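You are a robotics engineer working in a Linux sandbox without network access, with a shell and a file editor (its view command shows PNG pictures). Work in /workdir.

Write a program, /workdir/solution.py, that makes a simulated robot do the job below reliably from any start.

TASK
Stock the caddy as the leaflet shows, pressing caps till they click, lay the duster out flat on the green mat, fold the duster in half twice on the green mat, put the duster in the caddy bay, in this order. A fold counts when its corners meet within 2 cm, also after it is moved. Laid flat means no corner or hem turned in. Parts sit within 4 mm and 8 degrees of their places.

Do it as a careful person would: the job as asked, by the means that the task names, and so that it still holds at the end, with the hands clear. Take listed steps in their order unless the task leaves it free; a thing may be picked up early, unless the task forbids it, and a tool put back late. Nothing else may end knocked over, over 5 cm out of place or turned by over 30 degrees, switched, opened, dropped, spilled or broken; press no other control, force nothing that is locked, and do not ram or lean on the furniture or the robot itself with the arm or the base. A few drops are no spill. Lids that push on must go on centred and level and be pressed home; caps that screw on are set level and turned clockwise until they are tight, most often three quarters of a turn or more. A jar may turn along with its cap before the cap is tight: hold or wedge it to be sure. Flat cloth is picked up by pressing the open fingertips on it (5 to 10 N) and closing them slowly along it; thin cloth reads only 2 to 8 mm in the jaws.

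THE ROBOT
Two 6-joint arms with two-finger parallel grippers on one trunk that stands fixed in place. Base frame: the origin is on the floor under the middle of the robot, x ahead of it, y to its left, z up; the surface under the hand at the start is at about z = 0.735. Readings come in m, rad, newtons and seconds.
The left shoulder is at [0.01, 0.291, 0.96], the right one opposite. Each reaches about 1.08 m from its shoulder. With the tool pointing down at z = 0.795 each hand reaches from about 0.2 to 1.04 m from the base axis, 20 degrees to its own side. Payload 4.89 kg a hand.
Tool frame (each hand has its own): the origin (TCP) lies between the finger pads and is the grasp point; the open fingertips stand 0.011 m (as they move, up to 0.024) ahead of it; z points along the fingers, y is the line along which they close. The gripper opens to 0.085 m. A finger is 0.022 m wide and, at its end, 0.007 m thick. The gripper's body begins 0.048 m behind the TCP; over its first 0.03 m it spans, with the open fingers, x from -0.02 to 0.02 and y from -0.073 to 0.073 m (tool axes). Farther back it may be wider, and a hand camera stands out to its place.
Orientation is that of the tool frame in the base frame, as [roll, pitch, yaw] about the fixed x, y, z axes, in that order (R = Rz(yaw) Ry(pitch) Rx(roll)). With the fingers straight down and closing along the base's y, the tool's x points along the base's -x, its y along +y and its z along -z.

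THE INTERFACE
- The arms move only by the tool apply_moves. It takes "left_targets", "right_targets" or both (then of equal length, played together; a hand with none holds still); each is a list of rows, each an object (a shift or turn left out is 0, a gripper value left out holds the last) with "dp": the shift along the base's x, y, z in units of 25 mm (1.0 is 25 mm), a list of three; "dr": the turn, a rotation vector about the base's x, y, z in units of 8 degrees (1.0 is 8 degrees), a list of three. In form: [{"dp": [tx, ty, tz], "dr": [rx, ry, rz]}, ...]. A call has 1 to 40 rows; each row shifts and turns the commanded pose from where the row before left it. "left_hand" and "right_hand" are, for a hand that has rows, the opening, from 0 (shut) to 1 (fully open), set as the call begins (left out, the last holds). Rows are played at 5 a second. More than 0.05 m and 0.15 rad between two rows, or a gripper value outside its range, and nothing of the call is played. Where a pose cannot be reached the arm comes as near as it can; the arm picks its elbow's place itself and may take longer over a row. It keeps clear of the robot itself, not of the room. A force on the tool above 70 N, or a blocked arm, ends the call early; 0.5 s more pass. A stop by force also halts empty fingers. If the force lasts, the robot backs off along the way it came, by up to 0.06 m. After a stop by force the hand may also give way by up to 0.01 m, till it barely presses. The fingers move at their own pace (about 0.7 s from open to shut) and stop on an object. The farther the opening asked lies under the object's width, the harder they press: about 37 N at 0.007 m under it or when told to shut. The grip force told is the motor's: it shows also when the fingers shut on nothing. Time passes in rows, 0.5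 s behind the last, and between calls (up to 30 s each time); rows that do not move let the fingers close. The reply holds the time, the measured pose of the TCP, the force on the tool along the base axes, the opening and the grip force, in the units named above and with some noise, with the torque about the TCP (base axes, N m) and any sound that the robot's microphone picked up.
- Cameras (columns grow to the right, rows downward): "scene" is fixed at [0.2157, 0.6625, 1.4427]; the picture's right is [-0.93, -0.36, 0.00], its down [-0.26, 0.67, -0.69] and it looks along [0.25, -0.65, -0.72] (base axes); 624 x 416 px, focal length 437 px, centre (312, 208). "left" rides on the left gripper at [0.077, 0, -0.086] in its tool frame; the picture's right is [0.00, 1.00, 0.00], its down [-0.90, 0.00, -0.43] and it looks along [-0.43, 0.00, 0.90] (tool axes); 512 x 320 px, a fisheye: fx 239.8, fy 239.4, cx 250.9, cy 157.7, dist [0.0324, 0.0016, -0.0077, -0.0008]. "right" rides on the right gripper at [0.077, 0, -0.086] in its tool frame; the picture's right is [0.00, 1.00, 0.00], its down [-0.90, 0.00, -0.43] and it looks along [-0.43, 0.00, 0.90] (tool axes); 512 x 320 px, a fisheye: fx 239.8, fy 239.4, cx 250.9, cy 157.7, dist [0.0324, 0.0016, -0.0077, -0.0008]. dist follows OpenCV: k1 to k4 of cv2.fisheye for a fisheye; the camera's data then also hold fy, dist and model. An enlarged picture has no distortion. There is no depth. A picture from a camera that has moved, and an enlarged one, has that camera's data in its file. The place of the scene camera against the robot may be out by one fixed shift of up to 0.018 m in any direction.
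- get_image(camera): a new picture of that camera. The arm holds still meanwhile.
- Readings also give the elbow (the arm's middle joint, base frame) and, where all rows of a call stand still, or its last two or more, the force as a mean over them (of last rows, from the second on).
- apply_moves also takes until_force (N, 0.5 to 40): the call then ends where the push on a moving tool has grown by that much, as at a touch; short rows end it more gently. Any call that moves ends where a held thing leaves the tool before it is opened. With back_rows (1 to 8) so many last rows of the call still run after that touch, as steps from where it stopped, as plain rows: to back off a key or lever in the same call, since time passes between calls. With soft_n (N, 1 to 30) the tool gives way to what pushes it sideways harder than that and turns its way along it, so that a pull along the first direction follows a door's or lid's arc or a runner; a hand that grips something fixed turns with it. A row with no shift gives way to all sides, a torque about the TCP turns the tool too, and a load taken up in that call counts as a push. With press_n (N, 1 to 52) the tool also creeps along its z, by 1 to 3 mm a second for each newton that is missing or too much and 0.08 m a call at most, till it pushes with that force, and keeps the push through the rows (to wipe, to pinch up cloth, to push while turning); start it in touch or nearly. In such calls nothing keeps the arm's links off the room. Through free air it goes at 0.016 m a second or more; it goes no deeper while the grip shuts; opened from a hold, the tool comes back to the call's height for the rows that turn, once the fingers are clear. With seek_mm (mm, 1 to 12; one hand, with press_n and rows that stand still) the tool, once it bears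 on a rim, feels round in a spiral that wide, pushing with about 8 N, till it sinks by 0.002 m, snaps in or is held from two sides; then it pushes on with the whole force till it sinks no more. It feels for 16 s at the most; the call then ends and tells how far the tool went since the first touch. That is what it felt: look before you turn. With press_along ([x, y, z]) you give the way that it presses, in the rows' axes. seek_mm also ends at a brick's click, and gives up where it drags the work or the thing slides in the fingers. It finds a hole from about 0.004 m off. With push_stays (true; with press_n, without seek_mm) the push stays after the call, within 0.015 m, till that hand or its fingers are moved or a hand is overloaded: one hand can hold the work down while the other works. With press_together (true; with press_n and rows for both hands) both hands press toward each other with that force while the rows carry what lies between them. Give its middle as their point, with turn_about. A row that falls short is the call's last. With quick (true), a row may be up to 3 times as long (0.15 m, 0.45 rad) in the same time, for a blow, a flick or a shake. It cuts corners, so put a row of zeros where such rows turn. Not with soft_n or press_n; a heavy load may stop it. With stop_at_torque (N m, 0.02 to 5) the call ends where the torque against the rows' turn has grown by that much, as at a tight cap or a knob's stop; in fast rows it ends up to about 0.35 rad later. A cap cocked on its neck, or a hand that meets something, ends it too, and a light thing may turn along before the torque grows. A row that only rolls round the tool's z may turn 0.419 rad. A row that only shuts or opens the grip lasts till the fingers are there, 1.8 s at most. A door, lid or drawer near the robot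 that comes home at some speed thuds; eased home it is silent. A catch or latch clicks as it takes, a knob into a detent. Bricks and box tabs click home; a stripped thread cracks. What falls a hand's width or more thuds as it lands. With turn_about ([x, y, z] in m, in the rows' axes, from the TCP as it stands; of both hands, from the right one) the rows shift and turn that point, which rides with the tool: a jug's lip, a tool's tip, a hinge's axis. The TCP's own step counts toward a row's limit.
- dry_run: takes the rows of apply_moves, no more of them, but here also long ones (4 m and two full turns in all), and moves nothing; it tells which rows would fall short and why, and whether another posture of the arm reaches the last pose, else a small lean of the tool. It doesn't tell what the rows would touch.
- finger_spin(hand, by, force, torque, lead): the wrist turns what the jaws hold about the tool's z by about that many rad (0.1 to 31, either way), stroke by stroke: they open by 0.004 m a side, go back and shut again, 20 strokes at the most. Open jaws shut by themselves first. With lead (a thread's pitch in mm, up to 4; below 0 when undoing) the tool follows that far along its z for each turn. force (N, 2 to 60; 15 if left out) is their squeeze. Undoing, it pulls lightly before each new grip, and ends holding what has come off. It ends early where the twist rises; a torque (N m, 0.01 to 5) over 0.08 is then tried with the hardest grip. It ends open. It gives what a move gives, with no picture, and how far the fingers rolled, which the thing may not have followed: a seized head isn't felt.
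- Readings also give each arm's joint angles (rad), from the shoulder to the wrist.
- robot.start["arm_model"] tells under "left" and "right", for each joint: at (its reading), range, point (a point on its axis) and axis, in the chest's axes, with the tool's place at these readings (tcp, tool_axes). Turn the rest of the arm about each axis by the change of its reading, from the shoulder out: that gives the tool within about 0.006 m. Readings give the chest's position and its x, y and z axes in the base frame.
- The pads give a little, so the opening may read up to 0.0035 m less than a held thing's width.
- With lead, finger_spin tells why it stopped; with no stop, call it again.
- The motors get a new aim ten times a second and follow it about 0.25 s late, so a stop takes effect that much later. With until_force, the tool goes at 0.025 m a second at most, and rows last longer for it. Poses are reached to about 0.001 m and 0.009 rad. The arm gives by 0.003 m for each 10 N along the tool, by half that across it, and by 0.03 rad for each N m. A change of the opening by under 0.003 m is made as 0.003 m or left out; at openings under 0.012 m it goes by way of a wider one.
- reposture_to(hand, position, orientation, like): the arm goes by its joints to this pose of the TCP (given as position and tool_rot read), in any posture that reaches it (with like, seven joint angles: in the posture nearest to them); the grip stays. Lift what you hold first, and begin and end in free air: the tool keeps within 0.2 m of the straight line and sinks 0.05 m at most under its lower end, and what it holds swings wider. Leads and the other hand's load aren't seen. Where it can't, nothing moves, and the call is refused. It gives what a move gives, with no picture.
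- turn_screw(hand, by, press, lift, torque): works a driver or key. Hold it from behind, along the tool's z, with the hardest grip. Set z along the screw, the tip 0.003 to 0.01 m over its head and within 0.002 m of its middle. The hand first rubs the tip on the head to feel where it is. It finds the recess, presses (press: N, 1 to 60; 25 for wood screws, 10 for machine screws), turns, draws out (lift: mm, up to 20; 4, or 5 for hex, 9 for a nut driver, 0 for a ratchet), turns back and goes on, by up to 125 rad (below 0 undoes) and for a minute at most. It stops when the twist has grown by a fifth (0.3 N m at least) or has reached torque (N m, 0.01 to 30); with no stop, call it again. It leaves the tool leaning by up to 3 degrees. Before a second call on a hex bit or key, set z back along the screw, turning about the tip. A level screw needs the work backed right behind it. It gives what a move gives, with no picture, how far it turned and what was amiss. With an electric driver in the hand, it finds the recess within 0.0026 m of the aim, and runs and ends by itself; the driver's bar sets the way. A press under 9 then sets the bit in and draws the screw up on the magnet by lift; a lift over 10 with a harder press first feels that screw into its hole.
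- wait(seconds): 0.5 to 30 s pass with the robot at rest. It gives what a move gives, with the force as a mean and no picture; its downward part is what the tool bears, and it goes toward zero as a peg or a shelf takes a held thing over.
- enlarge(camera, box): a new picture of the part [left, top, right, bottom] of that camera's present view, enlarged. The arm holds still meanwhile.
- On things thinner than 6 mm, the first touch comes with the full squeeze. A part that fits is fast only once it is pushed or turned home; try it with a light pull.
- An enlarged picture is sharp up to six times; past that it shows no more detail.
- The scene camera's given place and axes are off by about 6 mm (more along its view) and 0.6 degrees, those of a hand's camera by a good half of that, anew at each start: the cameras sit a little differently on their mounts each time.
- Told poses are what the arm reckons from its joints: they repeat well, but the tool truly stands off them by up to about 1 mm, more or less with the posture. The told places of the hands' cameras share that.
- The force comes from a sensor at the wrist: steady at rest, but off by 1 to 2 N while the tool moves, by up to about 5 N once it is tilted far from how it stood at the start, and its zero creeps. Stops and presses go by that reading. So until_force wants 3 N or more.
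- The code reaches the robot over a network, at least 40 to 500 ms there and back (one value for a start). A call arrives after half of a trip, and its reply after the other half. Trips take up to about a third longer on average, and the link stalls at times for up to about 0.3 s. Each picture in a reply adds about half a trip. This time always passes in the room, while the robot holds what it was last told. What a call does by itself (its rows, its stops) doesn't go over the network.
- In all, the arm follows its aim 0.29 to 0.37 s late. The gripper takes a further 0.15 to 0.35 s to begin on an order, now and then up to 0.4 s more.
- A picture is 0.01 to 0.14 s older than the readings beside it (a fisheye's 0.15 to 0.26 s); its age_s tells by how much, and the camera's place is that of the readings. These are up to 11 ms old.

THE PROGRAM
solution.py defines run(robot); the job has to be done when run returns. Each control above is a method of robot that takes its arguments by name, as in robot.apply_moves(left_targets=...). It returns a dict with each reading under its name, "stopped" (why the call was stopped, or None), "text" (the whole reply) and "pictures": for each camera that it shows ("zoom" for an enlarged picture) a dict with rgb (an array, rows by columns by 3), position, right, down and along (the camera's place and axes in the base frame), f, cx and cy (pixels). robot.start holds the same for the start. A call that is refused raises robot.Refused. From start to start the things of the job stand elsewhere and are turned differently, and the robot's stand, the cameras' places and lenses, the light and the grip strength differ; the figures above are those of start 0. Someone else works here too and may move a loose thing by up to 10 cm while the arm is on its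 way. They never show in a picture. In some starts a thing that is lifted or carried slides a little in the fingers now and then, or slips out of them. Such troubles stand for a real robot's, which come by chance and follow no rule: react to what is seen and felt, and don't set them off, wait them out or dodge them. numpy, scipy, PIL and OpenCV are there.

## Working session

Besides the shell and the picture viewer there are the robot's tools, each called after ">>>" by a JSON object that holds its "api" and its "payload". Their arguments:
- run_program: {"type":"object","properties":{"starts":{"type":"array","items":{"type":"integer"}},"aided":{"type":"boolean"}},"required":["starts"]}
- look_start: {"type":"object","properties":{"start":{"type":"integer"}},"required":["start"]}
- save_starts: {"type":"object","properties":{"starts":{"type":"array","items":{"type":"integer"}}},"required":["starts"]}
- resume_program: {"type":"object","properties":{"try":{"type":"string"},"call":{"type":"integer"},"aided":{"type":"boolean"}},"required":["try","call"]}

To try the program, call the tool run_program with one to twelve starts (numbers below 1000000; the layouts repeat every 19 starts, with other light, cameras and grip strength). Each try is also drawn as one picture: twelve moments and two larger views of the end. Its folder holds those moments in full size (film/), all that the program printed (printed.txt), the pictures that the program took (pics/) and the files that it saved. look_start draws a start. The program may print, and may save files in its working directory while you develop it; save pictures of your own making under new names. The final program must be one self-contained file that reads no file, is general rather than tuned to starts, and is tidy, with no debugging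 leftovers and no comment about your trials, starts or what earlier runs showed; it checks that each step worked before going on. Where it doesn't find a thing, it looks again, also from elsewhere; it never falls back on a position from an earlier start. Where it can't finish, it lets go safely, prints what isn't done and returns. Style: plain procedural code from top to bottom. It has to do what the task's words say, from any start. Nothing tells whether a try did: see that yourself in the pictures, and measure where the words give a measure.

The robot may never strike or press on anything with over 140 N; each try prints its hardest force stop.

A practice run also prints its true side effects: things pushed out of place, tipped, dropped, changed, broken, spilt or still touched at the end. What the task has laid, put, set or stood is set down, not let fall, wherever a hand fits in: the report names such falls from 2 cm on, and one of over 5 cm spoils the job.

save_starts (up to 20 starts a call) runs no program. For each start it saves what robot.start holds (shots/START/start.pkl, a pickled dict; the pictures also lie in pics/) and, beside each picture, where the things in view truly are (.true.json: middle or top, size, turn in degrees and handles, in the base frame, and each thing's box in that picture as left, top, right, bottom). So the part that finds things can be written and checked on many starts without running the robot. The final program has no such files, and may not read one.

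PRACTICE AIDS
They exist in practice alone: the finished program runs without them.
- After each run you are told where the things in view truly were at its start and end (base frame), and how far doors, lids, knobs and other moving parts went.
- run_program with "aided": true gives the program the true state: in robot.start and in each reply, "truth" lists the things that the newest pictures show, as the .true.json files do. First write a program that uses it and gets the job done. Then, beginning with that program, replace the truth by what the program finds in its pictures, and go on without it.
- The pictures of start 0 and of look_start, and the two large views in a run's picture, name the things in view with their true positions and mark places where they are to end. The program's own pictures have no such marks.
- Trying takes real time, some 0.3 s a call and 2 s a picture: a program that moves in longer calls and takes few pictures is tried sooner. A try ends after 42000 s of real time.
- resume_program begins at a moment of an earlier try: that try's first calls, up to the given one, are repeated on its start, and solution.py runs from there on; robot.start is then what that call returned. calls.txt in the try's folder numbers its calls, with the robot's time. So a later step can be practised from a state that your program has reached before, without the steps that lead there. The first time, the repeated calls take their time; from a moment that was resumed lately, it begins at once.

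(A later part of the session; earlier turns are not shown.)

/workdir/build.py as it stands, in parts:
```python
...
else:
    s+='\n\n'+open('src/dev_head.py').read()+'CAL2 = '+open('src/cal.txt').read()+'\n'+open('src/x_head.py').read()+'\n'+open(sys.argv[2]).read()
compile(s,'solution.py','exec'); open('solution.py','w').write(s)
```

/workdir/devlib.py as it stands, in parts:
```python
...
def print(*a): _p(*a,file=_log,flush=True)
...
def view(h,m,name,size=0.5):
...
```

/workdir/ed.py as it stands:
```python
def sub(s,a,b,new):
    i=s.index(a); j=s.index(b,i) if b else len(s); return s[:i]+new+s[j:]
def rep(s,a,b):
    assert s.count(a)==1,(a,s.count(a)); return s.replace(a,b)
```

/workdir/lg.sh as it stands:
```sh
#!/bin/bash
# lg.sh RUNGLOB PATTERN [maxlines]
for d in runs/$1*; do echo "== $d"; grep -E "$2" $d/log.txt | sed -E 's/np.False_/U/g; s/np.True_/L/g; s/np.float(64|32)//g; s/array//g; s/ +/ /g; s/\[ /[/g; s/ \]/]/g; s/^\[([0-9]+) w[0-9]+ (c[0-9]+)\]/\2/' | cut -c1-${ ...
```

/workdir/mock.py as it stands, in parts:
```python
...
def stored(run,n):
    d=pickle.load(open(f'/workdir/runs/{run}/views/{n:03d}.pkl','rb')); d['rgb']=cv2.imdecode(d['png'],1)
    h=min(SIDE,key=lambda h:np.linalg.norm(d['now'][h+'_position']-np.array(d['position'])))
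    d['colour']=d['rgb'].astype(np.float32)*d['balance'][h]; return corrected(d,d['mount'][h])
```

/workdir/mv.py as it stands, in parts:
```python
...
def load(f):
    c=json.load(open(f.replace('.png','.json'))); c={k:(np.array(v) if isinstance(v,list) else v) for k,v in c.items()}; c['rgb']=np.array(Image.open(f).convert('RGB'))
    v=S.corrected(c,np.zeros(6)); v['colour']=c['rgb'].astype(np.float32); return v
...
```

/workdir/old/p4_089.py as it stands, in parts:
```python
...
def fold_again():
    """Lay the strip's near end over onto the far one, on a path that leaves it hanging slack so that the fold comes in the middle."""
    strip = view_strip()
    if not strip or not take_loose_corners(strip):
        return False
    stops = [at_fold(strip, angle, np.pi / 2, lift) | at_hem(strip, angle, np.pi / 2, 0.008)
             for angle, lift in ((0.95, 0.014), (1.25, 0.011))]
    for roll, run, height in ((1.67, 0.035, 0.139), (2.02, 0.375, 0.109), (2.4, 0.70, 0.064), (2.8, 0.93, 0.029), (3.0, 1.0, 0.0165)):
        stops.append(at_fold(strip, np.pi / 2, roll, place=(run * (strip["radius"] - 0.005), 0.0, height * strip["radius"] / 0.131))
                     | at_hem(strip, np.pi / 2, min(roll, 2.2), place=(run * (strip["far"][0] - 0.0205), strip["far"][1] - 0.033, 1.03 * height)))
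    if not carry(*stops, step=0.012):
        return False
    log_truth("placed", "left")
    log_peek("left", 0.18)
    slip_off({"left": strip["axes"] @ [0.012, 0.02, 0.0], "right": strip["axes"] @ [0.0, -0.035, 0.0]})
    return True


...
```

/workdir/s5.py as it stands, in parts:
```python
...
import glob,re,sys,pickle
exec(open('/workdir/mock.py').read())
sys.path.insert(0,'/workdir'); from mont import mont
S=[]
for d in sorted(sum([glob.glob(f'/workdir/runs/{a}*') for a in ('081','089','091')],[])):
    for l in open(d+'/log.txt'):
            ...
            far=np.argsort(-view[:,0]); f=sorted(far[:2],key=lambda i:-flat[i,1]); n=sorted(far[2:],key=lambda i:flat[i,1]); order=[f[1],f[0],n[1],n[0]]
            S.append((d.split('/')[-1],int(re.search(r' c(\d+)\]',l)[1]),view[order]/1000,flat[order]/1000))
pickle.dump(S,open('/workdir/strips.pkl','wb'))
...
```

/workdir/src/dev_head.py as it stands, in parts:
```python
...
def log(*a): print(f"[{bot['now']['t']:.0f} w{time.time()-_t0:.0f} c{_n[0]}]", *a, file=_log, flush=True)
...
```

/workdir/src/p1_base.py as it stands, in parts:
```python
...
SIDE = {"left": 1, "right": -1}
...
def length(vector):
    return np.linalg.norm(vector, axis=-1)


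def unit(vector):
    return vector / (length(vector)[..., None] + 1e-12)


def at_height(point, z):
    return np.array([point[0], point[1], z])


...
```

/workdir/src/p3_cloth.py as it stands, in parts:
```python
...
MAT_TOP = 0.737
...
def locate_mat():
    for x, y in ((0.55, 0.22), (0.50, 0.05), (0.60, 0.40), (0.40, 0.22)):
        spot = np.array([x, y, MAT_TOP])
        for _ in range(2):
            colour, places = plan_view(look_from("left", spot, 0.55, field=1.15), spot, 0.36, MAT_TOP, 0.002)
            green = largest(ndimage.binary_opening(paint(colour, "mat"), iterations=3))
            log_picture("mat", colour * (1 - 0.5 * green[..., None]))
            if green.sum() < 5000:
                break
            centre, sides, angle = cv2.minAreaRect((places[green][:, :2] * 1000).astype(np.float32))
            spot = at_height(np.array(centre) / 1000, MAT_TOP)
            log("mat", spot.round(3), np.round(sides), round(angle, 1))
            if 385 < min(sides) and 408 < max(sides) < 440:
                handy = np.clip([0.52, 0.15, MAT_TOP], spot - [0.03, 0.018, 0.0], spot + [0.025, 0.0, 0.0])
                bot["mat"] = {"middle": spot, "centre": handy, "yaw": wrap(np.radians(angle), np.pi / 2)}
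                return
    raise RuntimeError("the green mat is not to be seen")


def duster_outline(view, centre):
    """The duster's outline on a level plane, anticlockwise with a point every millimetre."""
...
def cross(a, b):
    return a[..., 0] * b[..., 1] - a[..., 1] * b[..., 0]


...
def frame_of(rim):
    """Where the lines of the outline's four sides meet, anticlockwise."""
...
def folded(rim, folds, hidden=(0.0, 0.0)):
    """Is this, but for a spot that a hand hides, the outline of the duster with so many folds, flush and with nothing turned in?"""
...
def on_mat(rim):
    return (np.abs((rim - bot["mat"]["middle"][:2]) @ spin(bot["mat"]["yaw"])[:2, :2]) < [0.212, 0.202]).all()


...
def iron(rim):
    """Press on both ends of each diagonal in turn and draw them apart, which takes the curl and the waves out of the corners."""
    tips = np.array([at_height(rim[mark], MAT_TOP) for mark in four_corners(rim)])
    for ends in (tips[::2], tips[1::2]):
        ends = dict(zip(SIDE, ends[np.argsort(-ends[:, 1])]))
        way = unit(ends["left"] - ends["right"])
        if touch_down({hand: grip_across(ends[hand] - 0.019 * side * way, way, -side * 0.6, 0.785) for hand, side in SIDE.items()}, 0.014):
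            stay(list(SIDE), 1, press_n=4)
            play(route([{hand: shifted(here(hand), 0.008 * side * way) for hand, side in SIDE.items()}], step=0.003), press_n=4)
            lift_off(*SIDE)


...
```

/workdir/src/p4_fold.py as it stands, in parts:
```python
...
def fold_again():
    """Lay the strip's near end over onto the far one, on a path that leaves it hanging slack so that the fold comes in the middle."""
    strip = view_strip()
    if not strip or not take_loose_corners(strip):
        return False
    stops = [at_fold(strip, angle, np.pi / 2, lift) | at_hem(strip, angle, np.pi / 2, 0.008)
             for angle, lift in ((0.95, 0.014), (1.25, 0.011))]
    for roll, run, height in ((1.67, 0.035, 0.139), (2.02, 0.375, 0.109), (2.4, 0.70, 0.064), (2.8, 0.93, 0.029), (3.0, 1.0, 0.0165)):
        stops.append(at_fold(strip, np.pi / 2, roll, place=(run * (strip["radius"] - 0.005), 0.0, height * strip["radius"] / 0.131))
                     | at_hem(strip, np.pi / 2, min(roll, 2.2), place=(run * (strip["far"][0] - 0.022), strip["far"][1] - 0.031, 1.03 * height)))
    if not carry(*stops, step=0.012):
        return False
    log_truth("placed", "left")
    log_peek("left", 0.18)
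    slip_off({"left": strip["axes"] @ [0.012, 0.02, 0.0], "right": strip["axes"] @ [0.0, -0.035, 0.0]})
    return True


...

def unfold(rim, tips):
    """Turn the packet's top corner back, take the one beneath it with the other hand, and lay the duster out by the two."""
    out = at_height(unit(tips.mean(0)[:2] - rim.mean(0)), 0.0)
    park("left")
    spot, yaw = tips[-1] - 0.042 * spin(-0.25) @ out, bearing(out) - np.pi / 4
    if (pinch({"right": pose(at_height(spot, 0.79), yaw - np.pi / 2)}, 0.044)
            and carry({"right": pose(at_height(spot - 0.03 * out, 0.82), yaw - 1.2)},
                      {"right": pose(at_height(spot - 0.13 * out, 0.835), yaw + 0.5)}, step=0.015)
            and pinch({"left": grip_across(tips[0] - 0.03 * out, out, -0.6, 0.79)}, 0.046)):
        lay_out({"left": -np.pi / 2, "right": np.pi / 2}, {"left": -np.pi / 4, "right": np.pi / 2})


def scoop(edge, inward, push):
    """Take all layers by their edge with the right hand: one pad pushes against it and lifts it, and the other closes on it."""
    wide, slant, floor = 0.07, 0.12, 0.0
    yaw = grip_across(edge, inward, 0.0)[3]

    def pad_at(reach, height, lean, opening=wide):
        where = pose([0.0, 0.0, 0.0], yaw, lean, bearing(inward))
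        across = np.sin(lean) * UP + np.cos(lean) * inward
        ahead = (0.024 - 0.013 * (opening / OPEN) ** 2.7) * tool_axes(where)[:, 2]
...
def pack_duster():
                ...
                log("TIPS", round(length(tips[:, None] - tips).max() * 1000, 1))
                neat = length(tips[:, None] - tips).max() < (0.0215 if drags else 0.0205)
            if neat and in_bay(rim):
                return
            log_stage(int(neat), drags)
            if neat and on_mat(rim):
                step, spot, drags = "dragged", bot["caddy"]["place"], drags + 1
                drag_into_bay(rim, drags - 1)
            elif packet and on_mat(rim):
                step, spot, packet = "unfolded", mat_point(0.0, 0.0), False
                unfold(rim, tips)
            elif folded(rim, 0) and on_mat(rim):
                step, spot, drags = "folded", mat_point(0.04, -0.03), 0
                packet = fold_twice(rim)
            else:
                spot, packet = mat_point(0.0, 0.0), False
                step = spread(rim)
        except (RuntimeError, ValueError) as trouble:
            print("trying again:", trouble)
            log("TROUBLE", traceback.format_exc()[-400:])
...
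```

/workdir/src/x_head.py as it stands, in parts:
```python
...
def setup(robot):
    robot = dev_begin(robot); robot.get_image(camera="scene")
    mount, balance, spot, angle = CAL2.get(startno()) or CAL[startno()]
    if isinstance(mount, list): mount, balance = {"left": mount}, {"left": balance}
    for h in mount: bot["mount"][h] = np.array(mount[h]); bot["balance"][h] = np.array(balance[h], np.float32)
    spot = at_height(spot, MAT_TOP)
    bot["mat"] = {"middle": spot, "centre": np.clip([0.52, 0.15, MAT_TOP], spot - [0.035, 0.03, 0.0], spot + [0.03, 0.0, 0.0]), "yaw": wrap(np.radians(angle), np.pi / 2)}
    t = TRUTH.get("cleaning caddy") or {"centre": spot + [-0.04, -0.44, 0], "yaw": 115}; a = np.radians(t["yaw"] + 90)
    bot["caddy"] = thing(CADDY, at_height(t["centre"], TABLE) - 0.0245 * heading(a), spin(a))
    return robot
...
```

View /workdir/v/b.png

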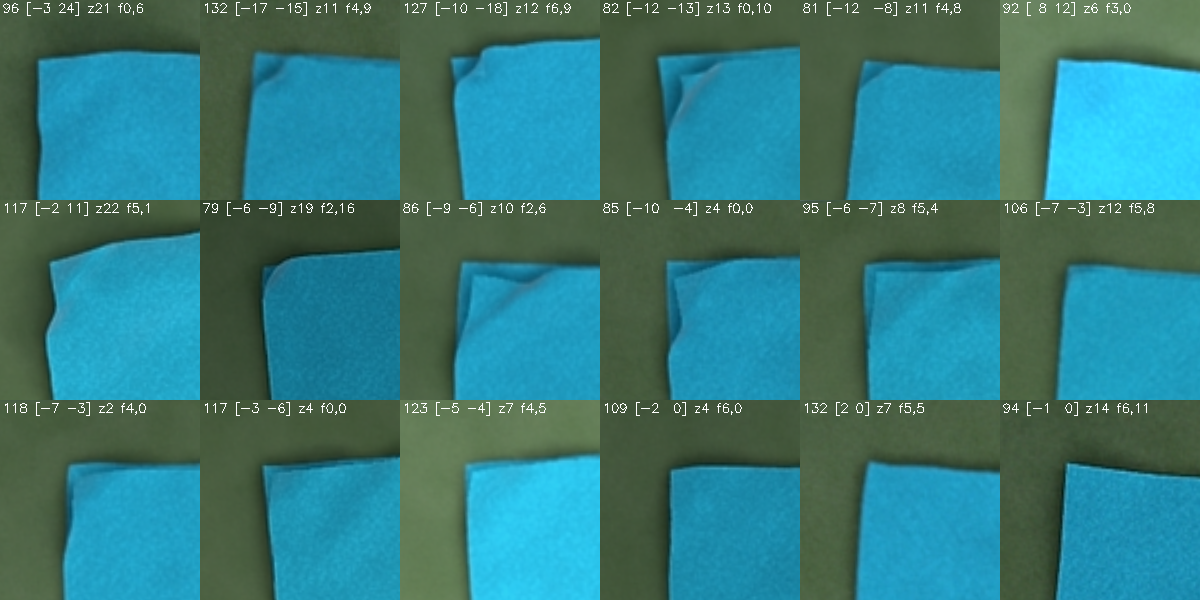

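```bash
cd /workdir && python3 - <<'P'
from ed import *
s=open('src/p3_cloth.py').read()
s=rep(s,"ends[hand] - 0.019 * side * way, way, -side * 0.6, 0.785) for hand, side in SIDE.items()}, 0.014)","ends[hand] - 0.03 * side * way, way, -side * 0.6, 0.785) for hand, side in SIDE.items()}, 0.036)")
open('src/p3_cloth.py','w').write(s)
s=open('src/p4_fold.py').read()
s=rep(s,'strip["far"][0] - 0.022','strip["far"][0] - 0.0205')
s=sub(s,"def unfold(","def scoop(","")
s=sub(s,'            elif packet and on_mat(rim):','            elif folded(rim, 0) and on_mat(rim):','')
open('src/p4_fold.py','w').write(s)
s=open('src/x_head.py').read()
s=rep(s,"spot - [0.035, 0.03, 0.0], spot + [0.03, 0.0, 0.0]","spot - [0.03, 0.018, 0.0], spot + [0.025, 0.0, 0.0]")
open('src/x_head.py','w').write(s)
P
sed -n '575,625p' runs/091_start132/calls.txt | cut -c1-150; grep -n -E "c(58[0-9]|59[0-9]|6[0-3][0-9])\]" runs/091_start132/log.txt | cut -c1-220; grep -n -B2 -A8 STOP runs/091_start120/log.txt | cut -c1-330 | head -70
```

```text
575 988.8 s apply_moves
576 990.5 s apply_moves
577 992.3 s apply_moves
578 993.8 s apply_moves
579 995.7 s apply_moves
580 996.0 s dry_run
581 999.0 s apply_moves
582 1000.1 s apply_moves
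583 1000.4 s enlarge
584 1001.0 s dry_run
585 1004.9 s apply_moves
586 1007.1 s apply_moves
587 1009.3 s apply_moves
588 1010.4 s apply_moves
589 1012.0 s apply_moves
590 1014.6 s apply_moves
591 1016.1 s apply_moves
592 1016.4 s dry_run
593 1020.6 s apply_moves
594 1022.8 s apply_moves
595 1025.0 s apply_moves
596 1026.1 s apply_moves
597 1027.7 s apply_moves
598 1029.4 s apply_moves
599 1031.0 s apply_moves
600 1035.0 s apply_moves
601 1037.2 s apply_moves
602 1037.5 s dry_run
603 1040.4 s apply_moves
604 1041.5 s apply_moves
605 1041.8 s enlarge
606 1042.4 s dry_run
607 1048.7 s apply_moves
608 1050.5 s apply_moves
609 1052.4 s apply_moves
610 1053.8 s apply_moves
611 1055.9 s apply_moves
612 1058.1 s apply_moves
613 1059.6 s apply_moves
614 1061.8 s apply_moves
615 1063.7 s apply_moves
616 1065.4 s apply_moves
617 1065.7 s dry_run
618 1071.0 s apply_moves
619 1076.1 s apply_moves
620 1077.8 s apply_moves
621 1080.6 s apply_moves
622 1082.1 s apply_moves
623 1084.4 s apply_moves
624 1084.7 s dry_run
625 1087.1 s apply_moves
206:[1000 w2392 c583]  T view 0.98 0.751 [[482, 328, 742], [761, 299, 747], [758, 23, 747], [470, 40, 738]]
207:[1000 w2392 c583] STAGE 0 0
208:[1000 w2392 c583] folded? 0 share 0.99 [-4. -2.  1.  2.] [ 4.  2. 11.  4.] -4 9
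209:[1042 w2486 c605]  T view 1.0 0.747 [[478, 332, 739], [760, 299, 747], [760, 18, 742], [466, 36, 738]]
210:[1042 w2486 c605] folded? 0 share 1.01 [-2.  1.  2.  2.] [ 2.  2. 11.  2.] -3 8
211:[1062 w2556 c615] STOP stopped in row 1 (left hand): the held thing left the tool; the commanded pose is now the measured one
212:[1065 w2565 c616] pinched ['right', 'left'] [0.0024, 0.0024] [0.7647, 0.7643]
213:[1088 w2690 c627]  T view 0.5 0.757 [[476, 221, 745], [758, 191, 749], [775, 206, 738], [478, 218, 743]]
214:[1088 w2690 c627] folded? 1 share 0.5 [-1.  2. -1.  5.] [1. 4. 4.] -2 3
215:[1088 w2690 c627] strip [-152.  148.    0.] [149. 150.   0.] [-128.    2.   23.]
216:[1093 w2715 c630]  T stood 0.39 0.856 [[-70, 93, -94], [208, 64, -100], [225, 79, -111], [-66, 94, -99]]
217:[1112 w2818 c638] straddled 0.0033 0.0024
218:[1112 w2821 c639]  T straddled 0.39 0.856 [[-11, 21, -26], [264, -11, -33], [283, 4, -44], [-9, 19, -34]]
100-[315 w587 c264] laid [ 0.41  -0.31   0.753] [ 0.8 -0.3 -0.8] -1
101-[321 w600 c267] regrip 0.0272
102:[321 w607 c268] STOP stopped in row 9 (right hand): the held thing left the tool; the commanded pose is now the measured one
103-[323 w607 c268] stood 0.7948 [ 0.7  0.  -1.3]
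104-[334 w627 c278] inspect brush cap [('brush cap', np.False_, np.float64(0.68)), ('brush cap', np.True_, np.float64(0.93))]
105-[337 w633 c283] end 0.92 0.52
106-[340 w640 c287] spots [(np.float64(0.11), array([ 0.62, -0.19,  0.76]), np.float64(1.0)), (np.float64(0.18), array([ 0.62, -0.19,  0.76]), np.float64(1.5))]
107-[346 w646 c291] spots [(np.float64(0.02), array([0.48, 0.27, 0.76]), np.float64(-0.5)), (np.float64(0.02), array([0.45, 0.27, 0.76]), np.float64(-0.5))]
108-[346 w647 c292] cloth 0.0
109-[351 w657 c295] hover brush cap 0.92 yaw -1.5 0.0 crowd 0.0
110-[351 w657 c295]  T err [-0. -0.  0.] 90
--
186-[651 w1737 c484] pinched ['right'] [0.0032] [0.7634]
187-[656 w1762 c487] take right 1 [0.543 0.279]
188:[669 w1834 c497] STOP stopped in row 2 (right hand): the held thing left the tool; the commanded pose is now the measured one
189-[670 w1834 c497] pinched ['right'] [0.0] [0.7641]
190-[675 w1861 c500] take right 2 [0.568 0.279]
191-[689 w1945 c510] pinched ['right'] [0.0088] [0.7637]
192-[697 w1994 c513] span 0.205 [ 2.  -1.6  1.7] [-1.5  3.  -0.8] 0.0029 0.0023
193-[697 w1995 c514]  T stretched 0.13 1.086 [[-21, -5, -24], [14, -229, -90], [38, -275, -216], [0, -42, -209]]
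194-[717 w2121 c527]  T held 0.64 0.77 [[661, 461, 757], [580, 226, 753], [487, 160, 753], [445, 414, 738]]
195-[717 w2121 c527] HELD right True 0.66
196-[717 w2121 c527] edges [(2.0, [0.67, 0.46], [0.45, 0.42]), (1.02, [0.45, 0.42], [0.48, 0.15]), (3.31, [0.48, 0.15], [0.66, 0.19]), (2.1, [0.48, 0.15], [0.67, 0.23]), (2.39, [0.64, 0.16], [0.67, 0.46]), (2.57, [0.66, 0.19], [0.67, 0.46]), (2.29, [0.67, 0.23], [0.67, 0.46])]
--
242-[1025 w2878 c706] STAGE 0 0
243-[1025 w2878 c706] folded? 0 share 1.01 [-3. -1.  3.  6.] [2. 6. 1. 8.] -2 6
244:[1034 w2895 c711] STOP stopped in row 1 (left hand): the force on the tool passed its limit at 164 N (the readings are from after the stop); the commanded pose is now the measured one
245-[1034 w2895 c711] TROUBLE ld_twice
246-    iron(rim)
247-    ~~~~^^^^^
248-  File "solution.py", line 1502, in iron
249-    stay(list(SIDE), 1, press_n=4)
250-    ~~~~^^^^^^^^^^^^^^^^^^^^^^^^^^
251-  File "solution.py", line 243, in stay
252-    return play({hand: [here(hand)] * rows for hand in hands}, jaws, **options)
--
255-RuntimeError: an arm ran into something
256-
257:[1034 w2900 c712] STOP stopped in row 1 (left hand): the force on the tool passed its limit at 166 N (the readings are from after the stop); the commanded pose is now the measured one
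258-[1036 w2900 c712] TROUBLE ^^^^^^^^^^^^^^^^^^^^^^^^^^^^^^^^^^^^^^^^^^^
259-  File "solution.py", line 247, in set_jaws
260-    stay(list(jaws), 2, jaws)
261-    ~~~~^^^^^^^^^^^^^^^^^^^^^
262-  File "solution.py", line 243, in stay
263-    return play({hand: [here(hand)] * rows for hand in hands}, jaws, **options)
264-  File "solution.py", line 162, in play
265-    raise RuntimeError("an arm ran into something")
266-RuntimeError: an arm ran into something
267-
268:[1036 w2901 c713] STOP stopped in row 1 (left hand): the force on the tool passed its limit at 118 N (the readings are from after the stop); the commanded pose is now the measured one
269-[1036 w2901 c713] TROUBLE ^^^^^^^^^^^^^^^^^^^^^^^^^^^^^^^^^^^^^^^^^^^
270-  File "solution.py", line 247, in set_jaws
271-    stay(list(jaws), 2, jaws)
272-    ~~~~^^^^^^^^^^^^^^^^^^^^^
273-  File "solution.py", line 243, in stay
274-    return play({hand: [here(hand)] * rows for hand in hands}, jaws, **options)
275-  File "solution.py", line 162, in play
276-    raise RuntimeError("an arm ran into something")
277-RuntimeError: an arm ran into something
278-
279:[1036 w2903 c714] STOP stopped in row 1 (left hand): the force on the tool passed its limit at 99 N (the readings are from after the stop); the commanded pose is now the measured one
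280-[1037 w2903 c714] TROUBLE ^^^^^^^^^^^^^^^^^^^^^^^^^^^^^^^^^^^^^^^^^^^
281-  File "solution.py", line 247, in set_jaws
282-    stay(list(jaws), 2, jaws)
283-    ~~~~^^^^^^^^^^^^^^^^^^^^^
284-  File "solution.py", line 243, in stay
285-    return play({hand: [here(hand)] * rows for hand in hands}, jaws, **options)
286-  File "solution.py", line 162, in play
287-    raise RuntimeError("an arm ran into something")
```

```bash
cd /workdir && cat > s6.py <<'P'
# lack of the far corners in the last flat view (true tip against the outline's frame) and the strip offset
import glob,re,sys,pickle
exec(open('/workdir/mock.py').read())
sys.path.insert(0,'/workdir'); from mont import mont
S=[]
for d in sorted(sum([glob.glob(f'/workdir/runs/{a}*') for a in sys.argv[1:]],[])):
    for l in open(d+'/log.txt'):
        if ' T view' in l: view=np.array(eval(l[l.index('[['):])); vn=int(re.search(r' c(\d+)\]',l)[1])
        if 'folded? 0' in l: flat=view; fn=vn
        if '] strip' in l:
            far=np.argsort(-view[:,0]); f=sorted(far[:2],key=lambda i:-flat[i,1]); n=sorted(far[2:],key=lambda i:flat[i,1]); order=[f[1],f[0],n[1],n[0]]
            S.append((d.split('/')[-1],fn,view[order]/1000,flat[order]/1000,order))
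S.sort(key=lambda s:-length((s[2][1]-s[2][0])[:2])); ims=[]
for r,n,k,fl,order in S:
    v=stored(r,n); rim=duster_outline(v,at_height(fl.mean(0),MAT_TOP)); fr=frame_of(rim)
    fr=np.array([fr[np.argmin(length(fr-c[:2]))] for c in fl]); seen=length(rim[:,None]-fr).min(0)
    print(r,n,'A' if order[1]%2 else 'B','off',((k[1]-k[0])*1000).round().astype(int),'near',((k[2]-k[3])*1000).round().astype(int),'seen',(seen*1000).round().astype(int),'true',(length(fr-fl[:,:2])*1000).round().astype(int),'z',(fl[:,2]*1000-738).round().astype(int))
P
python3 s6.py 081 089 091
```

```text
089_start96 605 A off [-3 24 11] near [-2 -1 10] seen [2 5 1 4] true [2 8 1 4] z [0 6 3 4]
091_start132 605 A off [-17 -15  11] near [-2  3  2] seen [ 1 11  1  1] true [ 3 22  3  1] z [4 9 1 0]
091_start127 950 A off [-10 -18   9] near [0 3 2] seen [ 1 13  1  3] true [ 2 22  1  1] z [6 9 0 0]
081_start82 580 A off [-12 -13   8] near [-6 -1 10] seen [ 4 11  4  4] true [ 3 13  4  6] z [ 0 10  0  9]
081_start81 548 A off [-12  -8  11] near [-2  1  6] seen [3 9 2 3] true [ 3 15  1  5] z [4 8 4 9]
081_start92 689 B off [ 8 12  5] near [14 -1  7] seen [ 8  3 10  5] true [10  1 11  4] z [3 0 5 0]
091_start117 570 A off [-2 11 22] near [-5  0  2] seen [ 1 11  1  2] true [ 2 11  2  1] z [5 1 0 0]
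081_start79 574 A off [-6 -9 19] near [12  0 17] seen [ 2  7 11  4] true [ 2 12 19  6] z [ 2 16 14  6]
081_start86 603 A off [-9 -6 10] near [-8 -2  0] seen [5 5 1 4] true [5 7 1 3] z [2 6 0 0]
081_start85 590 A off [-10  -4   4] near [1 1 2] seen [0 9 3 4] true [2 9 4 3] z [0 0 4 0]
089_start95 997 A off [-6 -7  8] near [-3 -1 10] seen [2 7 0 3] true [4 7 2 7] z [ 5  4  6 14]
089_start106 589 A off [-7 -3 12] near [-5  4  0] seen [2 2 1 3] true [2 3 0 2] z [5 8 0 0]
091_start118 906 A off [-7 -3  2] near [-4 -1  2] seen [2 6 1 2] true [1 5 1 3] z [4 0 4 0]
091_start117 863 A off [-3 -6  0] near [-8 11 22] seen [1 8 0 4] true [1 8 2 3] z [0 0 5 0]
091_start123 532 A off [-5 -4  7] near [-3  1  1] seen [2 3 1 4] true [3 5 3 3] z [4 5 0 0]
089_start110 644 A off [-4 -5 13] near [0 1 2] seen [2 5 2 2] true [3 7 0 2] z [4 9 0 0]
091_start114 694 B off [ 6 -1  8] near [ 5 -1  1] seen [8 3 2 4] true [7 8 1 4] z [ 0 12  0  0]
091_start123 922 B off [6 1 1] near [ 9 -2  2] seen [3 4 4 1] true [4 3 2 4] z [6 0 0 4]
091_start130 670 A off [5 3 9] near [-3  1  2] seen [2 1 3 3] true [2 2 4 3] z [3 0 4 0]
089_start111 637 A off [-5 -1  3] near [0 0 2] seen [0 3 3 0] true [1 5 2 3] z [0 4 0 3]
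089_start97 583 A off [-4 -2 11] near [-5  0 10] seen [1 4 1 3] true [3 8 4 4] z [ 8 10  3  8]
091_start116 545 A off [-4  2  2] near [-7  2  2] seen [2 2 1 7] true [1 2 3 5] z [0 0 2 0]
091_start119 888 A off [-4 -2  2] near [-4  2  2] seen [2 5 0 4] true [1 5 2 4] z [0 0 0 5]
091_start124 717 A off [-4 -2  4] near [-5  0  2] seen [1 7 0 2] true [1 6 4 3] z [3 0 0 0]
089_start107 578 B off [ 3 -3 12] near [5 5 3] seen [2 1 1 1] true [4 2 0 2] z [ 8  5  4 15]
089_start103 605 B off [4 1 5] near [1 0 1] seen [3 0 2 2] true [3 1 2 2] z [3 6 2 0]
091_start131 513 B off [ 4  0 16] near [ 3 -2  2] seen [5 1 1 1] true [4 3 3 1] z [3 5 0 4]
081_start93 538 A off [-2 -3  9] near [-2  1  2] seen [ 5  6  5 10] true [ 7  6  3 16] z [8 7 0 6]
091_start117 1277 B off [ 3  2 10] near [11 -5 10] seen [1 1 4 1] true [1 2 9 1] z [ 6  4 13  0]
081_start83 761 B off [-2  1  1] near [ 0  8 15] seen [4 1 4 2] true [5 1 5 1] z [0 0 8 0]
089_start102 695 B off [ 1 -2  8] near [ 0 -3  7] seen [5 0 2 1] true [6 0 1 2] z [9 4 1 2]
089_start109 795 A off [-2  0  4] near [-1  2  2] seen [0 3 3 3] true [3 1 2 4] z [6 0 0 0]
091_start132 1165 B off [2 0 2] near [4 0 2] seen [3 2 2 1] true [6 2 2 2] z [5 5 8 0]
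081_start94 487 A off [-1  0 14] near [0 0 2] seen [2 1 2 2] true [3 6 1 4] z [ 6 11  0 10]
```

```bash
cd /workdir && for s in 132 127 117; do W=150 ./lg.sh 091_start$s "corner |folded\? 0 share (0.9|1)|T view (0.9|1)|edge lay|strip" 32; done
```

```text
== runs/091_start132
c964 T view 0.98 0.754 [[467, 32, 738], [486, 310, 754], [772, 309, 745], [755, 25, 745]]
c964 folded? 0 share 1.0 [-2. 1. 3. 4.] [6. 15. 5. 6.] -2 11
c965 edge lay flip [(-2.4), (2.2)]
c994 T view 0.99 0.752 [[763, 39, 750], [771, 300, 741], [489, 330, 738], [478, 44, 746]]
c994 folded? 0 share 1.0 [1. 1. 2. 2.] [12. 16. 17. 4.] -2 12
c994 corner right 0.013 draw
c1003 corner right 0.012 draw
c1011 corner left 0.017 draw
c1026 T view 1.0 0.751 [[765, 36, 750], [771, 301, 741], [489, 330, 738], [473, 39, 742]]
c1026 folded? 0 share 1.0 [1. 1. 2. 2.] [6. 14. 16. 4.] -2 12
c1026 corner right 0.011 draw
c1035 corner right 0.006 draw
c1042 corner left 0.016 draw
c1057 T view 1.0 0.752 [[764, 34, 751], [778, 307, 738], [489, 330, 738], [472, 39, 742]]
c1057 folded? 0 share 1.01 [1. 2. 2. 3.] [5. 13. 10. 4.] -3 10
c1057 corner right 0.011 draw
c1066 corner left 0.01 draw
c1080 T view 1.0 0.752 [[765, 35, 750], [780, 309, 738], [489, 330, 738], [472, 39, 742]]
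c1080 folded? 0 share 1.01 [1. 2. 2. 2.] [5. 13. 8. 4.] -3 10
c1081 edge lay flip [(-2.4), (2.3)]
c1110 T view 0.99 0.751 [[471, 29, 738], [484, 313, 751], [772, 308, 747], [757, 27, 747]]
c1110 folded? 0 share 1.01 [1. 1. 2. 2.] [9. 16. 3. 4.] -2 12
c1110 corner right 0.007 draw
c1119 corner right 0.016 wipe
c1129 T view 1.0 0.751 [[470, 23, 738], [484, 313, 751], [772, 307, 747], [762, 20, 740]]
c1129 folded? 0 share 1.01 [1. 2. 3. 4.] [3. 10. 2. 4.] -2 7
c1129 corner right 0.01 draw
c1143 T view 1.0 0.751 [[470, 23, 738], [484, 313, 751], [772, 307, 747], [767, 15, 743]]
c1143 folded? 0 share 1.02 [2. 2. 3. 3.] [3. 3. 2. 4.] -2 3
c1165 T view 0.99 0.746 [[469, 21, 738], [484, 313, 746], [776, 310, 743], [765, 17, 743]]
c1165 folded? 0 share 1.0 [-3. -1. 1. 2.] [1. 2. 2. 1.] -4 2
c1187 strip [-149. 148. 0.] [151. 149. 0.] [-128. 3. 23.]
== runs/091_start127
c735 edge lay flip [(-2.2), (2.4)]
c777 T view 0.97 0.759 [[424, 396, 738], [460, 110, 738], [739, 149, 759], [703, 409, 752]]
c777 folded? 0 share 0.99 [-1. 0. 0. 1.] [4. 9. 11. 18.] -2 15
c777 corner right 0.009 draw
c786 corner right 0.01 draw
c794 corner left 0.016 wipe
c805 T view 0.98 0.756 [[424, 396, 738], [458, 106, 738], [746, 146, 750], [711, 421, 756]]
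c805 folded? 0 share 1.0 [-0. 0. 1. 2.] [4. 6. 8. 8.] -2 10
c827 T view 1.0 0.749 [[421, 396, 738], [456, 103, 738], [744, 142, 743], [702, 416, 747]]
c827 folded? 0 share 1.01 [-1. 1. 2. 2.] [2. 5. 6. 12.] -2 8
c839 T view 1.0 0.749 [[421, 396, 738], [456, 103, 738], [744, 142, 743], [702, 416, 747]]
c839 folded? 0 share 1.0 [-1. 1. 2. 2.] [1. 5. 6. 12.] -2 8
c839 corner right 0.006 draw
c847 corner left 0.011 wipe
c858 T view 1.0 0.753 [[421, 396, 738], [456, 103, 738], [749, 140, 743], [706, 420, 753]]
c858 folded? 0 share 1.01 [-1. 1. 2. 3.] [1. 5. 1. 9.] -2 7
c858 corner left 0.009 draw
c871 T view 1.0 0.747 [[421, 396, 738], [456, 103, 738], [749, 140, 743], [703, 417, 747]]
c871 folded? 0 share 1.01 [-1. 1. 2. 3.] [2. 4. 1. 11.] -2 8
c893 T view 1.0 0.747 [[420, 397, 738], [456, 105, 738], [748, 142, 744], [702, 419, 747]]
c893 folded? 0 share 1.01 [-2. 0. 2. 3.] [1. 4. 1. 14.] -2 9
c905 T view 1.0 0.747 [[420, 397, 738], [456, 105, 738], [748, 142, 744], [702, 419, 747]]
c905 folded? 0 share 1.0 [-2. 0. 2. 2.] [1. 4. 1. 14.] -2 9
c905 corner left 0.012 wipe
c915 T view 1.0 0.753 [[420, 397, 738], [456, 105, 738], [748, 142, 744], [706, 423, 753]]
c915 folded? 0 share 1.01 [-2. 0. 2. 2.] [1. 3. 1. 11.] -2 7
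c915 corner left 0.011 draw
c928 T view 1.0 0.747 [[420, 397, 738], [456, 105, 738], [748, 142, 744], [703, 420, 747]]
c928 folded? 0 share 1.01 [-2. 0. 2. 2.] [1. 3. 1. 12.] -2 8
c950 T view 0.99 0.747 [[422, 401, 738], [458, 109, 738], [749, 148, 744], [703, 422, 747]]
c950 folded? 0 share 0.99 [-3. -3. 1. 1.] [1. 3. 1. 12.] -3 8
c972 strip [-149. 147. 0.] [151. 148. 0.] [-128. 2. 23.]
== runs/091_start117
c592 strip [-152. 145. 0.] [139. 148. 0.] [-126. -1. 22.]
c756 edge lay same [(-2.3), (-0.6)]
c785 T view 0.94 0.767 [[679, 71, 738], [632, 317, 767], [371, 321, 755], [397, 41, 738]]
c785 folded? 0 share 0.94 [-11. -4. -3. -3.] [9. 9. 13. 25.] -4 19
c785 corner right 0.008 draw
c794 corner right 0.011 draw
c802 corner left 0.009 draw
c811 corner left 0.025 wipe
c821 T view 0.97 0.75 [[687, 61, 738], [651, 343, 740], [369, 324, 746], [396, 38, 738]]
c821 folded? 0 share 0.98 [-8. -2. -0. 1.] [7. 6. 3. 11.] -3 8
c821 corner left 0.005 draw
c828 corner left 0.011 draw
c841 T view 0.97 0.75 [[687, 61, 738], [657, 349, 739], [369, 327, 745], [396, 38, 738]]
c841 folded? 0 share 0.99 [-8. -0. -0. 3.] [5. 6. 2. 7.] -4 6
c863 T view 0.99 0.746 [[686, 60, 738], [658, 351, 738], [365, 329, 743], [393, 35, 738]]
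c863 folded? 0 share 1.01 [-1. 1. 1. 3.] [0. 5. 2. 7.] -3 5
c885 strip [-150. 145. 0.] [148. 149. 0.] [-127. 1. 23.]
c1053 edge lay flip [(-0.9), (1.0)]
c1150 edge lay flip [(0.2), (1.8)]
c1193 edge lay flip [(0.5), (2.1)]
c1222 T view 0.97 0.756 [[647, 326, 747], [684, 39, 744], [393, 6, 738], [378, 278, 756]]
c1222 folded? 0 share 0.99 [-3. -2. 0. 2.] [20. 6. 4. 1.] -3 14
c1222 corner right 0.006 draw
c1230 corner left 0.019 wipe
c1241 T view 0.99 0.749 [[644, 327, 747], [683, 41, 745], [391, 2, 738], [368, 285, 749]]
c1241 folded? 0 share 0.99 [-2. -0. 1. 1.] [18. 1. 3. 2.] -2 12
c1241 corner left 0.018 draw
c1255 T view 0.99 0.753 [[644, 327, 747], [683, 41, 745], [391, 2, 738], [363, 287, 753]]
c1255 folded? 0 share 1.0 [-2. -0. 1. 2.] [11. 2. 3. 2.] -2 8
c1277 T view 0.99 0.751 [[649, 332, 742], [683, 39, 744], [390, -1, 738], [360, 290, 751]]
c1277 folded? 0 share 1.01 [-0. 0. 0. 2.] [4. 2. 2. 1.] -2 3
c1299 strip [-152. 143. 0.] [149. 147. 0.] [-126. -4. 23.]
```

```bash
cd /workdir && cat > s7.py <<'P'
# every smoothing step: each corner's seen lack, front width, true lack and height, action, and the same after it
import glob,re,sys,pickle
exec(open('/workdir/mock.py').read())
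R=[]
def meas(r,n,tr):
    v=stored(r,n); rim=duster_outline(v,at_height(tr.mean(0),MAT_TOP)); fr=frame_of(rim)
    outs=unit(fr-fr.mean(0)); lacks=(fr*outs).sum(1)-(rim@outs.T).max(0)
    M=[]
    for c in tr:
        k=np.argmin(length(fr-c[:2])); o=outs[k]
        w=[np.ptp(cross(o,rim[rim@o>(rim@o).max()-dd])) for dd in (0.004,0.007)]
        M.append(dict(lack=lacks[k]*1000,w=w[0]*1000,w7=w[1]*1000,true=(fr[k]-c[:2])@o*1000,side=cross(o,c[:2]-fr[k])*1000,z=c[2]*1000-738,out=o,fr=fr[k],view=(r,n)))
    return M
for d in sorted(sum([glob.glob(f'/workdir/runs/{a}*') for a in sys.argv[1:]],[])):
    r=d.split('/')[-1]; acts=[]; last=None
    for l in open(d+'/log.txt'):
        if ' T view' in l:
            cur=(int(re.search(r' c(\d+)\]',l)[1]),np.array(eval(l[l.index('[['):]))/1000)
            if acts:
                try:
                    A,B=meas(r,*last),meas(r,*cur)
                    for hand,lack,kind in acts:
                        i=min((i for i in range(4) if (A[i]['out'][1]>0)==(hand=='left')),key=lambda i:abs(A[i]['lack']-lack))
                        R.append((r,last[0],i,kind,A[i],B[i]))
                except Exception as e: print(r,last[0],e)
            acts=[]; last=cur
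        m=re.search(r'\] corner (\w+) ([\d.]+) (\w+)',l)
        if m: acts.append((m[1],float(m[2])*1000,m[3]))
pickle.dump(R,open('/workdir/corners.pkl','wb')); print(len(R))
P
python3 s7.py 081 089 091; python3 - <<'P'
import pickle
R=pickle.load(open('/workdir/corners.pkl','rb'))
for kind in ('wipe',):
  print(kind)
  for r,n,i,k,A,B in sorted([x for x in R if x[3]==kind],key=lambda x:x[4]['lack']):
    print(r[9:],n,i%2,'seen %2.0f w %2.0f true %2.0f z %2.0f -> seen %2.0f w %2.0f true %2.0f z %2.0f'%(A['lack'],A['w'],A['true'],A['z'],B['lack'],B['w'],B['true'],B['z']))
P
```

```text
210
wipe
102 662 1 seen 11 w 28 true 17 z  9 -> seen  7 w 18 true  9 z 10
127 839 1 seen 11 w 33 true 23 z  9 -> seen  9 w 27 true 17 z 15
107 516 1 seen 11 w 28 true 17 z  8 -> seen  8 w 18 true 11 z  9
103 572 1 seen 12 w 27 true 12 z  3 -> seen  8 w 29 true 10 z  0
109 623 1 seen 12 w 28 true 16 z  6 -> seen 12 w 35 true 18 z  0
127 586 1 seen 12 w 30 true 14 z  0 -> seen 11 w 14 true 20 z  0
127 905 1 seen 12 w 33 true 23 z  9 -> seen 10 w 27 true 18 z 15
132 560 1 seen 13 w 36 true 26 z 13 -> seen  9 w 27 true 17 z 17
118 796 1 seen 14 w 31 true 20 z 16 -> seen 13 w 31 true 20 z 16
109 676 1 seen 14 w 31 true 19 z 11 -> seen 11 w 23 true 15 z 12
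97 518 1 seen 14 w 30 true 22 z 11 -> seen 10 w 20 true 15 z 11
119 792 1 seen 14 w 32 true 24 z 22 -> seen 15 w 33 true 24 z 22
127 723 1 seen 15 w 33 true 25 z 17 -> seen 15 w 32 true 24 z 18
127 777 1 seen 15 w 35 true 29 z 14 -> seen  7 w 17 true 14 z 18
123 880 1 seen 15 w 24 true 17 z 11 -> seen  8 w 24 true  9 z  3
132 1110 1 seen 16 w 26 true 18 z  9 -> seen 10 w 27 true 12 z  2
132 911 1 seen 16 w 39 true 24 z 21 -> seen  8 w 15 true 13 z 19
119 562 1 seen 16 w 31 true 23 z 12 -> seen 13 w 25 true 18 z 15
118 716 1 seen 17 w 39 true 27 z  0 -> seen 16 w 41 true 22 z -2
118 769 1 seen 17 w 40 true 29 z 12 -> seen 14 w 31 true 20 z 16
111 585 1 seen 17 w 28 true 29 z 20 -> seen 13 w 13 true 13 z  6
124 1192 1 seen 17 w 31 true 23 z 10 -> seen 15 w 24 true 18 z 12
119 764 1 seen 18 w 40 true 31 z 18 -> seen 14 w 32 true 24 z 22
127 616 1 seen 18 w 49 true 31 z 15 -> seen  8 w 16 true 14 z 17
117 1222 1 seen 19 w 27 true 27 z 18 -> seen 18 w 15 true 21 z 11
79 516 1 seen 19 w 45 true 33 z 12 -> seen  5 w 17 true 11 z 16
123 765 1 seen 19 w 28 true 27 z 17 -> seen 11 w 20 true 13 z  5
110 583 1 seen 20 w 47 true 24 z 18 -> seen  7 w 10 true 10 z 13
127 704 1 seen 20 w 28 true 35 z 10 -> seen 15 w 33 true 25 z 17
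119 680 1 seen 20 w 36 true 31 z  0 -> seen 22 w 51 true 36 z  0
96 532 1 seen 21 w 29 true 33 z 16 -> seen 13 w 16 true 17 z  9
124 1122 1 seen 21 w 30 true 23 z  7 -> seen 13 w 27 true 21 z  1
131 466 1 seen 22 w 26 true 32 z 15 -> seen 14 w 15 true 14 z  7
93 505 1 seen 23 w 29 true 31 z 16 -> seen 15 w 21 true 17 z 10
82 540 1 seen 23 w 59 true 36 z 22 -> seen  7 w 12 true 14 z 23
120 614 1 seen 23 w 49 true 41 z 12 -> seen 23 w 50 true 38 z 23
120 655 1 seen 23 w 28 true 33 z 15 -> seen 16 w 15 true 17 z  8
92 646 1 seen 24 w 32 true 29 z 16 -> seen  9 w 22 true 13 z  7
117 785 1 seen 25 w 12 true 34 z 29 -> seen 12 w 19 true 12 z  2
120 595 1 seen 25 w 57 true 48 z  3 -> seen 23 w 49 true 41 z 12
118 706 1 seen 26 w 22 true 27 z  5 -> seen 17 w 39 true 27 z  0
119 660 1 seen 27 w 26 true 25 z  0 -> seen 20 w 36 true 31 z  0
109 606 1 seen 27 w 41 true 29 z 13 -> seen 12 w 28 true 16 z  6
94 468 1 seen 31 w 31 true 60 z 28 -> seen -1 w  9 true  4 z 11
95 886 1 seen 32 w 69 true 54 z 23 -> seen  9 w 15 true 17 z 25
```

```bash
cd /workdir && python3 - <<'P'
import pickle
R=pickle.load(open('/workdir/corners.pkl','rb'))
for par in (1,0):
  print('parity',par)
  L=['%2.0f w%2.0f t%2.0f z%2.0f>%2.0f t%2.0f z%2.0f'%(A['lack'],A['w'],A['true'],A['z'],B['lack'],B['true'],B['z']) for r,n,i,k,A,B in sorted([x for x in R if x[3]=='draw' and x[2]%2==par],key=lambda x:x[4]['w'])]
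  if par==0: L=L[::2]
  m=-(-len(L)//4)
  for j in range(m): print(' | '.join(L[j::m]))
P
```

```text
parity 1
10 w10 t12 z10> 5 t 7 z 9 |  7 w13 t 6 z 4> 5 t 5 z 4 |  8 w16 t14 z17> 8 t15 z17 | 21 w22 t20 z 1>13 t12 z 0
15 w10 t18 z10>15 t17 z 7 |  9 w13 t 8 z 5> 8 t 8 z 5 | 14 w17 t26 z12>13 t25 z10 |  9 w22 t13 z 7> 8 t 9 z 3
 7 w10 t13 z19> 8 t10 z 8 |  6 w13 t 5 z 0> 5 t 4 z 0 |  9 w17 t 8 z 0> 5 t 4 z 0 | 11 w23 t15 z12> 5 t 8 z10
14 w10 t14 z 9>15 t14 z 6 |  5 w14 t 3 z 0> 5 t 5 z 0 | 20 w17 t22 z 6>21 t21 z 4 |  9 w23 t 7 z 0> 6 t 4 z 0
 6 w10 t 9 z16>10 t14 z 6 | 16 w14 t15 z 0> 7 t 6 z 4 | 13 w17 t27 z13>12 t23 z15 | 16 w23 t34 z11>15 t27 z15
10 w10 t14 z18>10 t12 z10 |  8 w14 t 6 z 0> 5 t 3 z 0 | 10 w17 t13 z 9>12 t12 z 3 | 13 w23 t12 z 0> 8 t 7 z 0
 8 w10 t10 z 8> 4 t 6 z 6 | 10 w14 t 9 z 0> 9 t 8 z 0 |  5 w17 t11 z16> 7 t12 z16 |  9 w24 t10 z 9> 5 t 5 z 6
 8 w10 t 8 z 2> 6 t 5 z 2 |  6 w14 t 8 z11> 7 t 8 z11 | 16 w17 t27 z14>15 t27 z14 | 10 w24 t14 z10> 9 t14 z 8
15 w10 t17 z 7>16 t18 z 7 |  5 w14 t 8 z10> 4 t 7 z10 | 13 w17 t14 z 7> 9 t 8 z 5 | 15 w24 t18 z12> 6 t 8 z11
 6 w10 t 4 z 0> 2 t 0 z 0 | 12 w14 t23 z15>13 t23 z15 | 18 w17 t18 z 4>12 t10 z 0 | 13 w25 t18 z15> 6 t 9 z15
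 7 w10 t 7 z 3> 6 t 6 z 4 | 13 w15 t27 z13>14 t26 z12 | 16 w18 t27 z14>15 t26 z14 | 11 w25 t16 z12>11 t18 z10
 6 w11 t 3 z 0> 4 t 3 z 0 | 18 w15 t21 z11>11 t16 z15 | 12 w18 t13 z 8> 7 t 6 z 4 | 23 w25 t24 z 0>12 t11 z 0
15 w11 t14 z 6>15 t14 z 6 | 16 w15 t17 z 8> 8 t10 z 5 | 21 w18 t21 z 4>14 t12 z 0 |  9 w26 t16 z 9> 8 t16 z 8
 8 w11 t 7 z 0> 6 t 4 z 0 |  8 w15 t11 z11> 2 t 4 z 9 | 16 w18 t29 z13>16 t27 z14 |  8 w26 t16 z 8> 8 t15 z 8
 6 w12 t 6 z 7> 5 t 5 z 7 | 20 w15 t22 z 7>20 t22 z 6 |  8 w18 t11 z 9> 3 t 5 z 8 |  9 w26 t15 z 8>10 t16 z 8
 5 w12 t 4 z 0> 4 t 2 z 0 |  9 w15 t17 z25> 7 t13 z18 |  6 w18 t 9 z15> 7 t 9 z15 |  9 w27 t17 z17>10 t23 z 9
11 w12 t14 z 8> 5 t 7 z 6 | 14 w15 t14 z 7> 5 t 5 z 5 | 11 w19 t14 z10> 4 t 5 z 9 |  9 w27 t15 z 9> 9 t15 z 8
 6 w12 t 4 z 0> 3 t 1 z 0 | 14 w15 t12 z 0> 8 t 7 z 0 | 12 w19 t12 z 2> 6 t 6 z 1 | 10 w27 t16 z 8> 3 t 5 z 8
10 w12 t12 z 7>10 t10 z 4 |  8 w15 t13 z19> 6 t11 z16 |  9 w19 t 7 z 0> 6 t 3 z 0 | 10 w27 t12 z 2> 2 t 5 z 5
 7 w12 t 6 z 4> 5 t 4 z 4 | 12 w15 t11 z 0>13 t12 z 0 | 19 w20 t20 z 4>18 t18 z 4 | 13 w27 t21 z 1>17 t28 z 0
 8 w12 t 7 z 2> 8 t 8 z 2 |  7 w15 t 6 z 0> 5 t 4 z 0 | 10 w20 t15 z11> 4 t 8 z10 | 10 w27 t18 z15>10 t22 z 9
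 7 w12 t 5 z 0> 6 t 4 z 0 |  9 w16 t 7 z 0> 4 t 3 z 0 | 16 w20 t14 z 0> 9 t 6 z 0 |  9 w27 t17 z15>10 t21 z 9
 8 w12 t 7 z 0> 5 t 4 z 0 | 13 w16 t17 z 9> 7 t 9 z 5 | 16 w21 t33 z12>16 t34 z11 | 11 w28 t20 z 9>11 t18 z 9
 7 w12 t14 z23>10 t11 z10 | 15 w16 t27 z14>16 t27 z14 |  8 w21 t 7 z 0> 4 t 3 z 0 |  8 w29 t15 z 8> 7 t14 z 8
12 w12 t18 z17>11 t14 z 8 | 20 w16 t22 z 6>12 t11 z 1 | 16 w21 t29 z13>16 t27 z14 | 11 w29 t18 z 9>10 t17 z 8
 6 w12 t 5 z 0> 4 t 2 z 0 | 16 w16 t18 z 4>10 t 9 z 0 | 17 w21 t19 z 3>16 t18 z 3 |  9 w29 t14 z 8> 4 t 5 z 8
14 w13 t14 z 3> 7 t 7 z 3 | 15 w16 t27 z15>14 t26 z15 | 15 w21 t17 z10> 6 t 6 z 7 | 10 w29 t10 z 0> 5 t 4 z 0
 6 w13 t 4 z 0> 4 t 2 z 0 | 10 w16 t 9 z 0> 7 t 6 z 0 | 13 w21 t15 z 9> 6 t 6 z 5 | 11 w31 t18 z10>10 t17 z 9
10 w13 t10 z 4> 9 t11 z 7 | 13 w16 t12 z 0> 9 t 7 z 0 | 22 w22 t22 z 3>21 t20 z 1 | 11 w33 t21 z 0>10 t20 z 0
13 w13 t13 z 6> 4 t 5 z 5 | 16 w16 t18 z 3>10 t 9 z 0 | 21 w22 t25 z 3>23 t24 z 0
parity 0
 8 w 6 t13 z17> 5 t 7 z 8 |  5 w12 t 8 z 9> 4 t 5 z 4 |  5 w14 t 3 z 0>-0 t-2 z 0 |  7 w18 t 5 z 0> 3 t 2 z 0
 8 w 8 t14 z19> 9 t12 z13 | 10 w13 t11 z 0> 5 t 3 z 0 |  6 w15 t 4 z 0> 2 t-0 z 0 |  7 w19 t10 z13>-0 t 2 z 9
 9 w10 t12 z13>11 t17 z14 |  7 w13 t 6 z 0> 6 t 4 z 0 | 11 w15 t16 z13>11 t15 z12 |  6 w19 t10 z15> 2 t 3 z 6
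 6 w10 t 5 z 0> 5 t 3 z 0 |  6 w13 t 8 z11> 1 t 1 z 5 | 15 w16 t21 z18>11 t16 z14 | 19 w23 t43 z26>17 t36 z23
 6 w11 t 7 z 5> 1 t 2 z 5 |  6 w14 t 4 z 0> 2 t 0 z 0 | 14 w18 t25 z28>14 t20 z12 | 17 w25 t36 z23>12 t19 z17
 8 w12 t 6 z 2> 2 t 1 z 2 |  6 w14 t 4 z 0> 1 t-1 z 0 | 11 w18 t16 z14> 5 t10 z14
```

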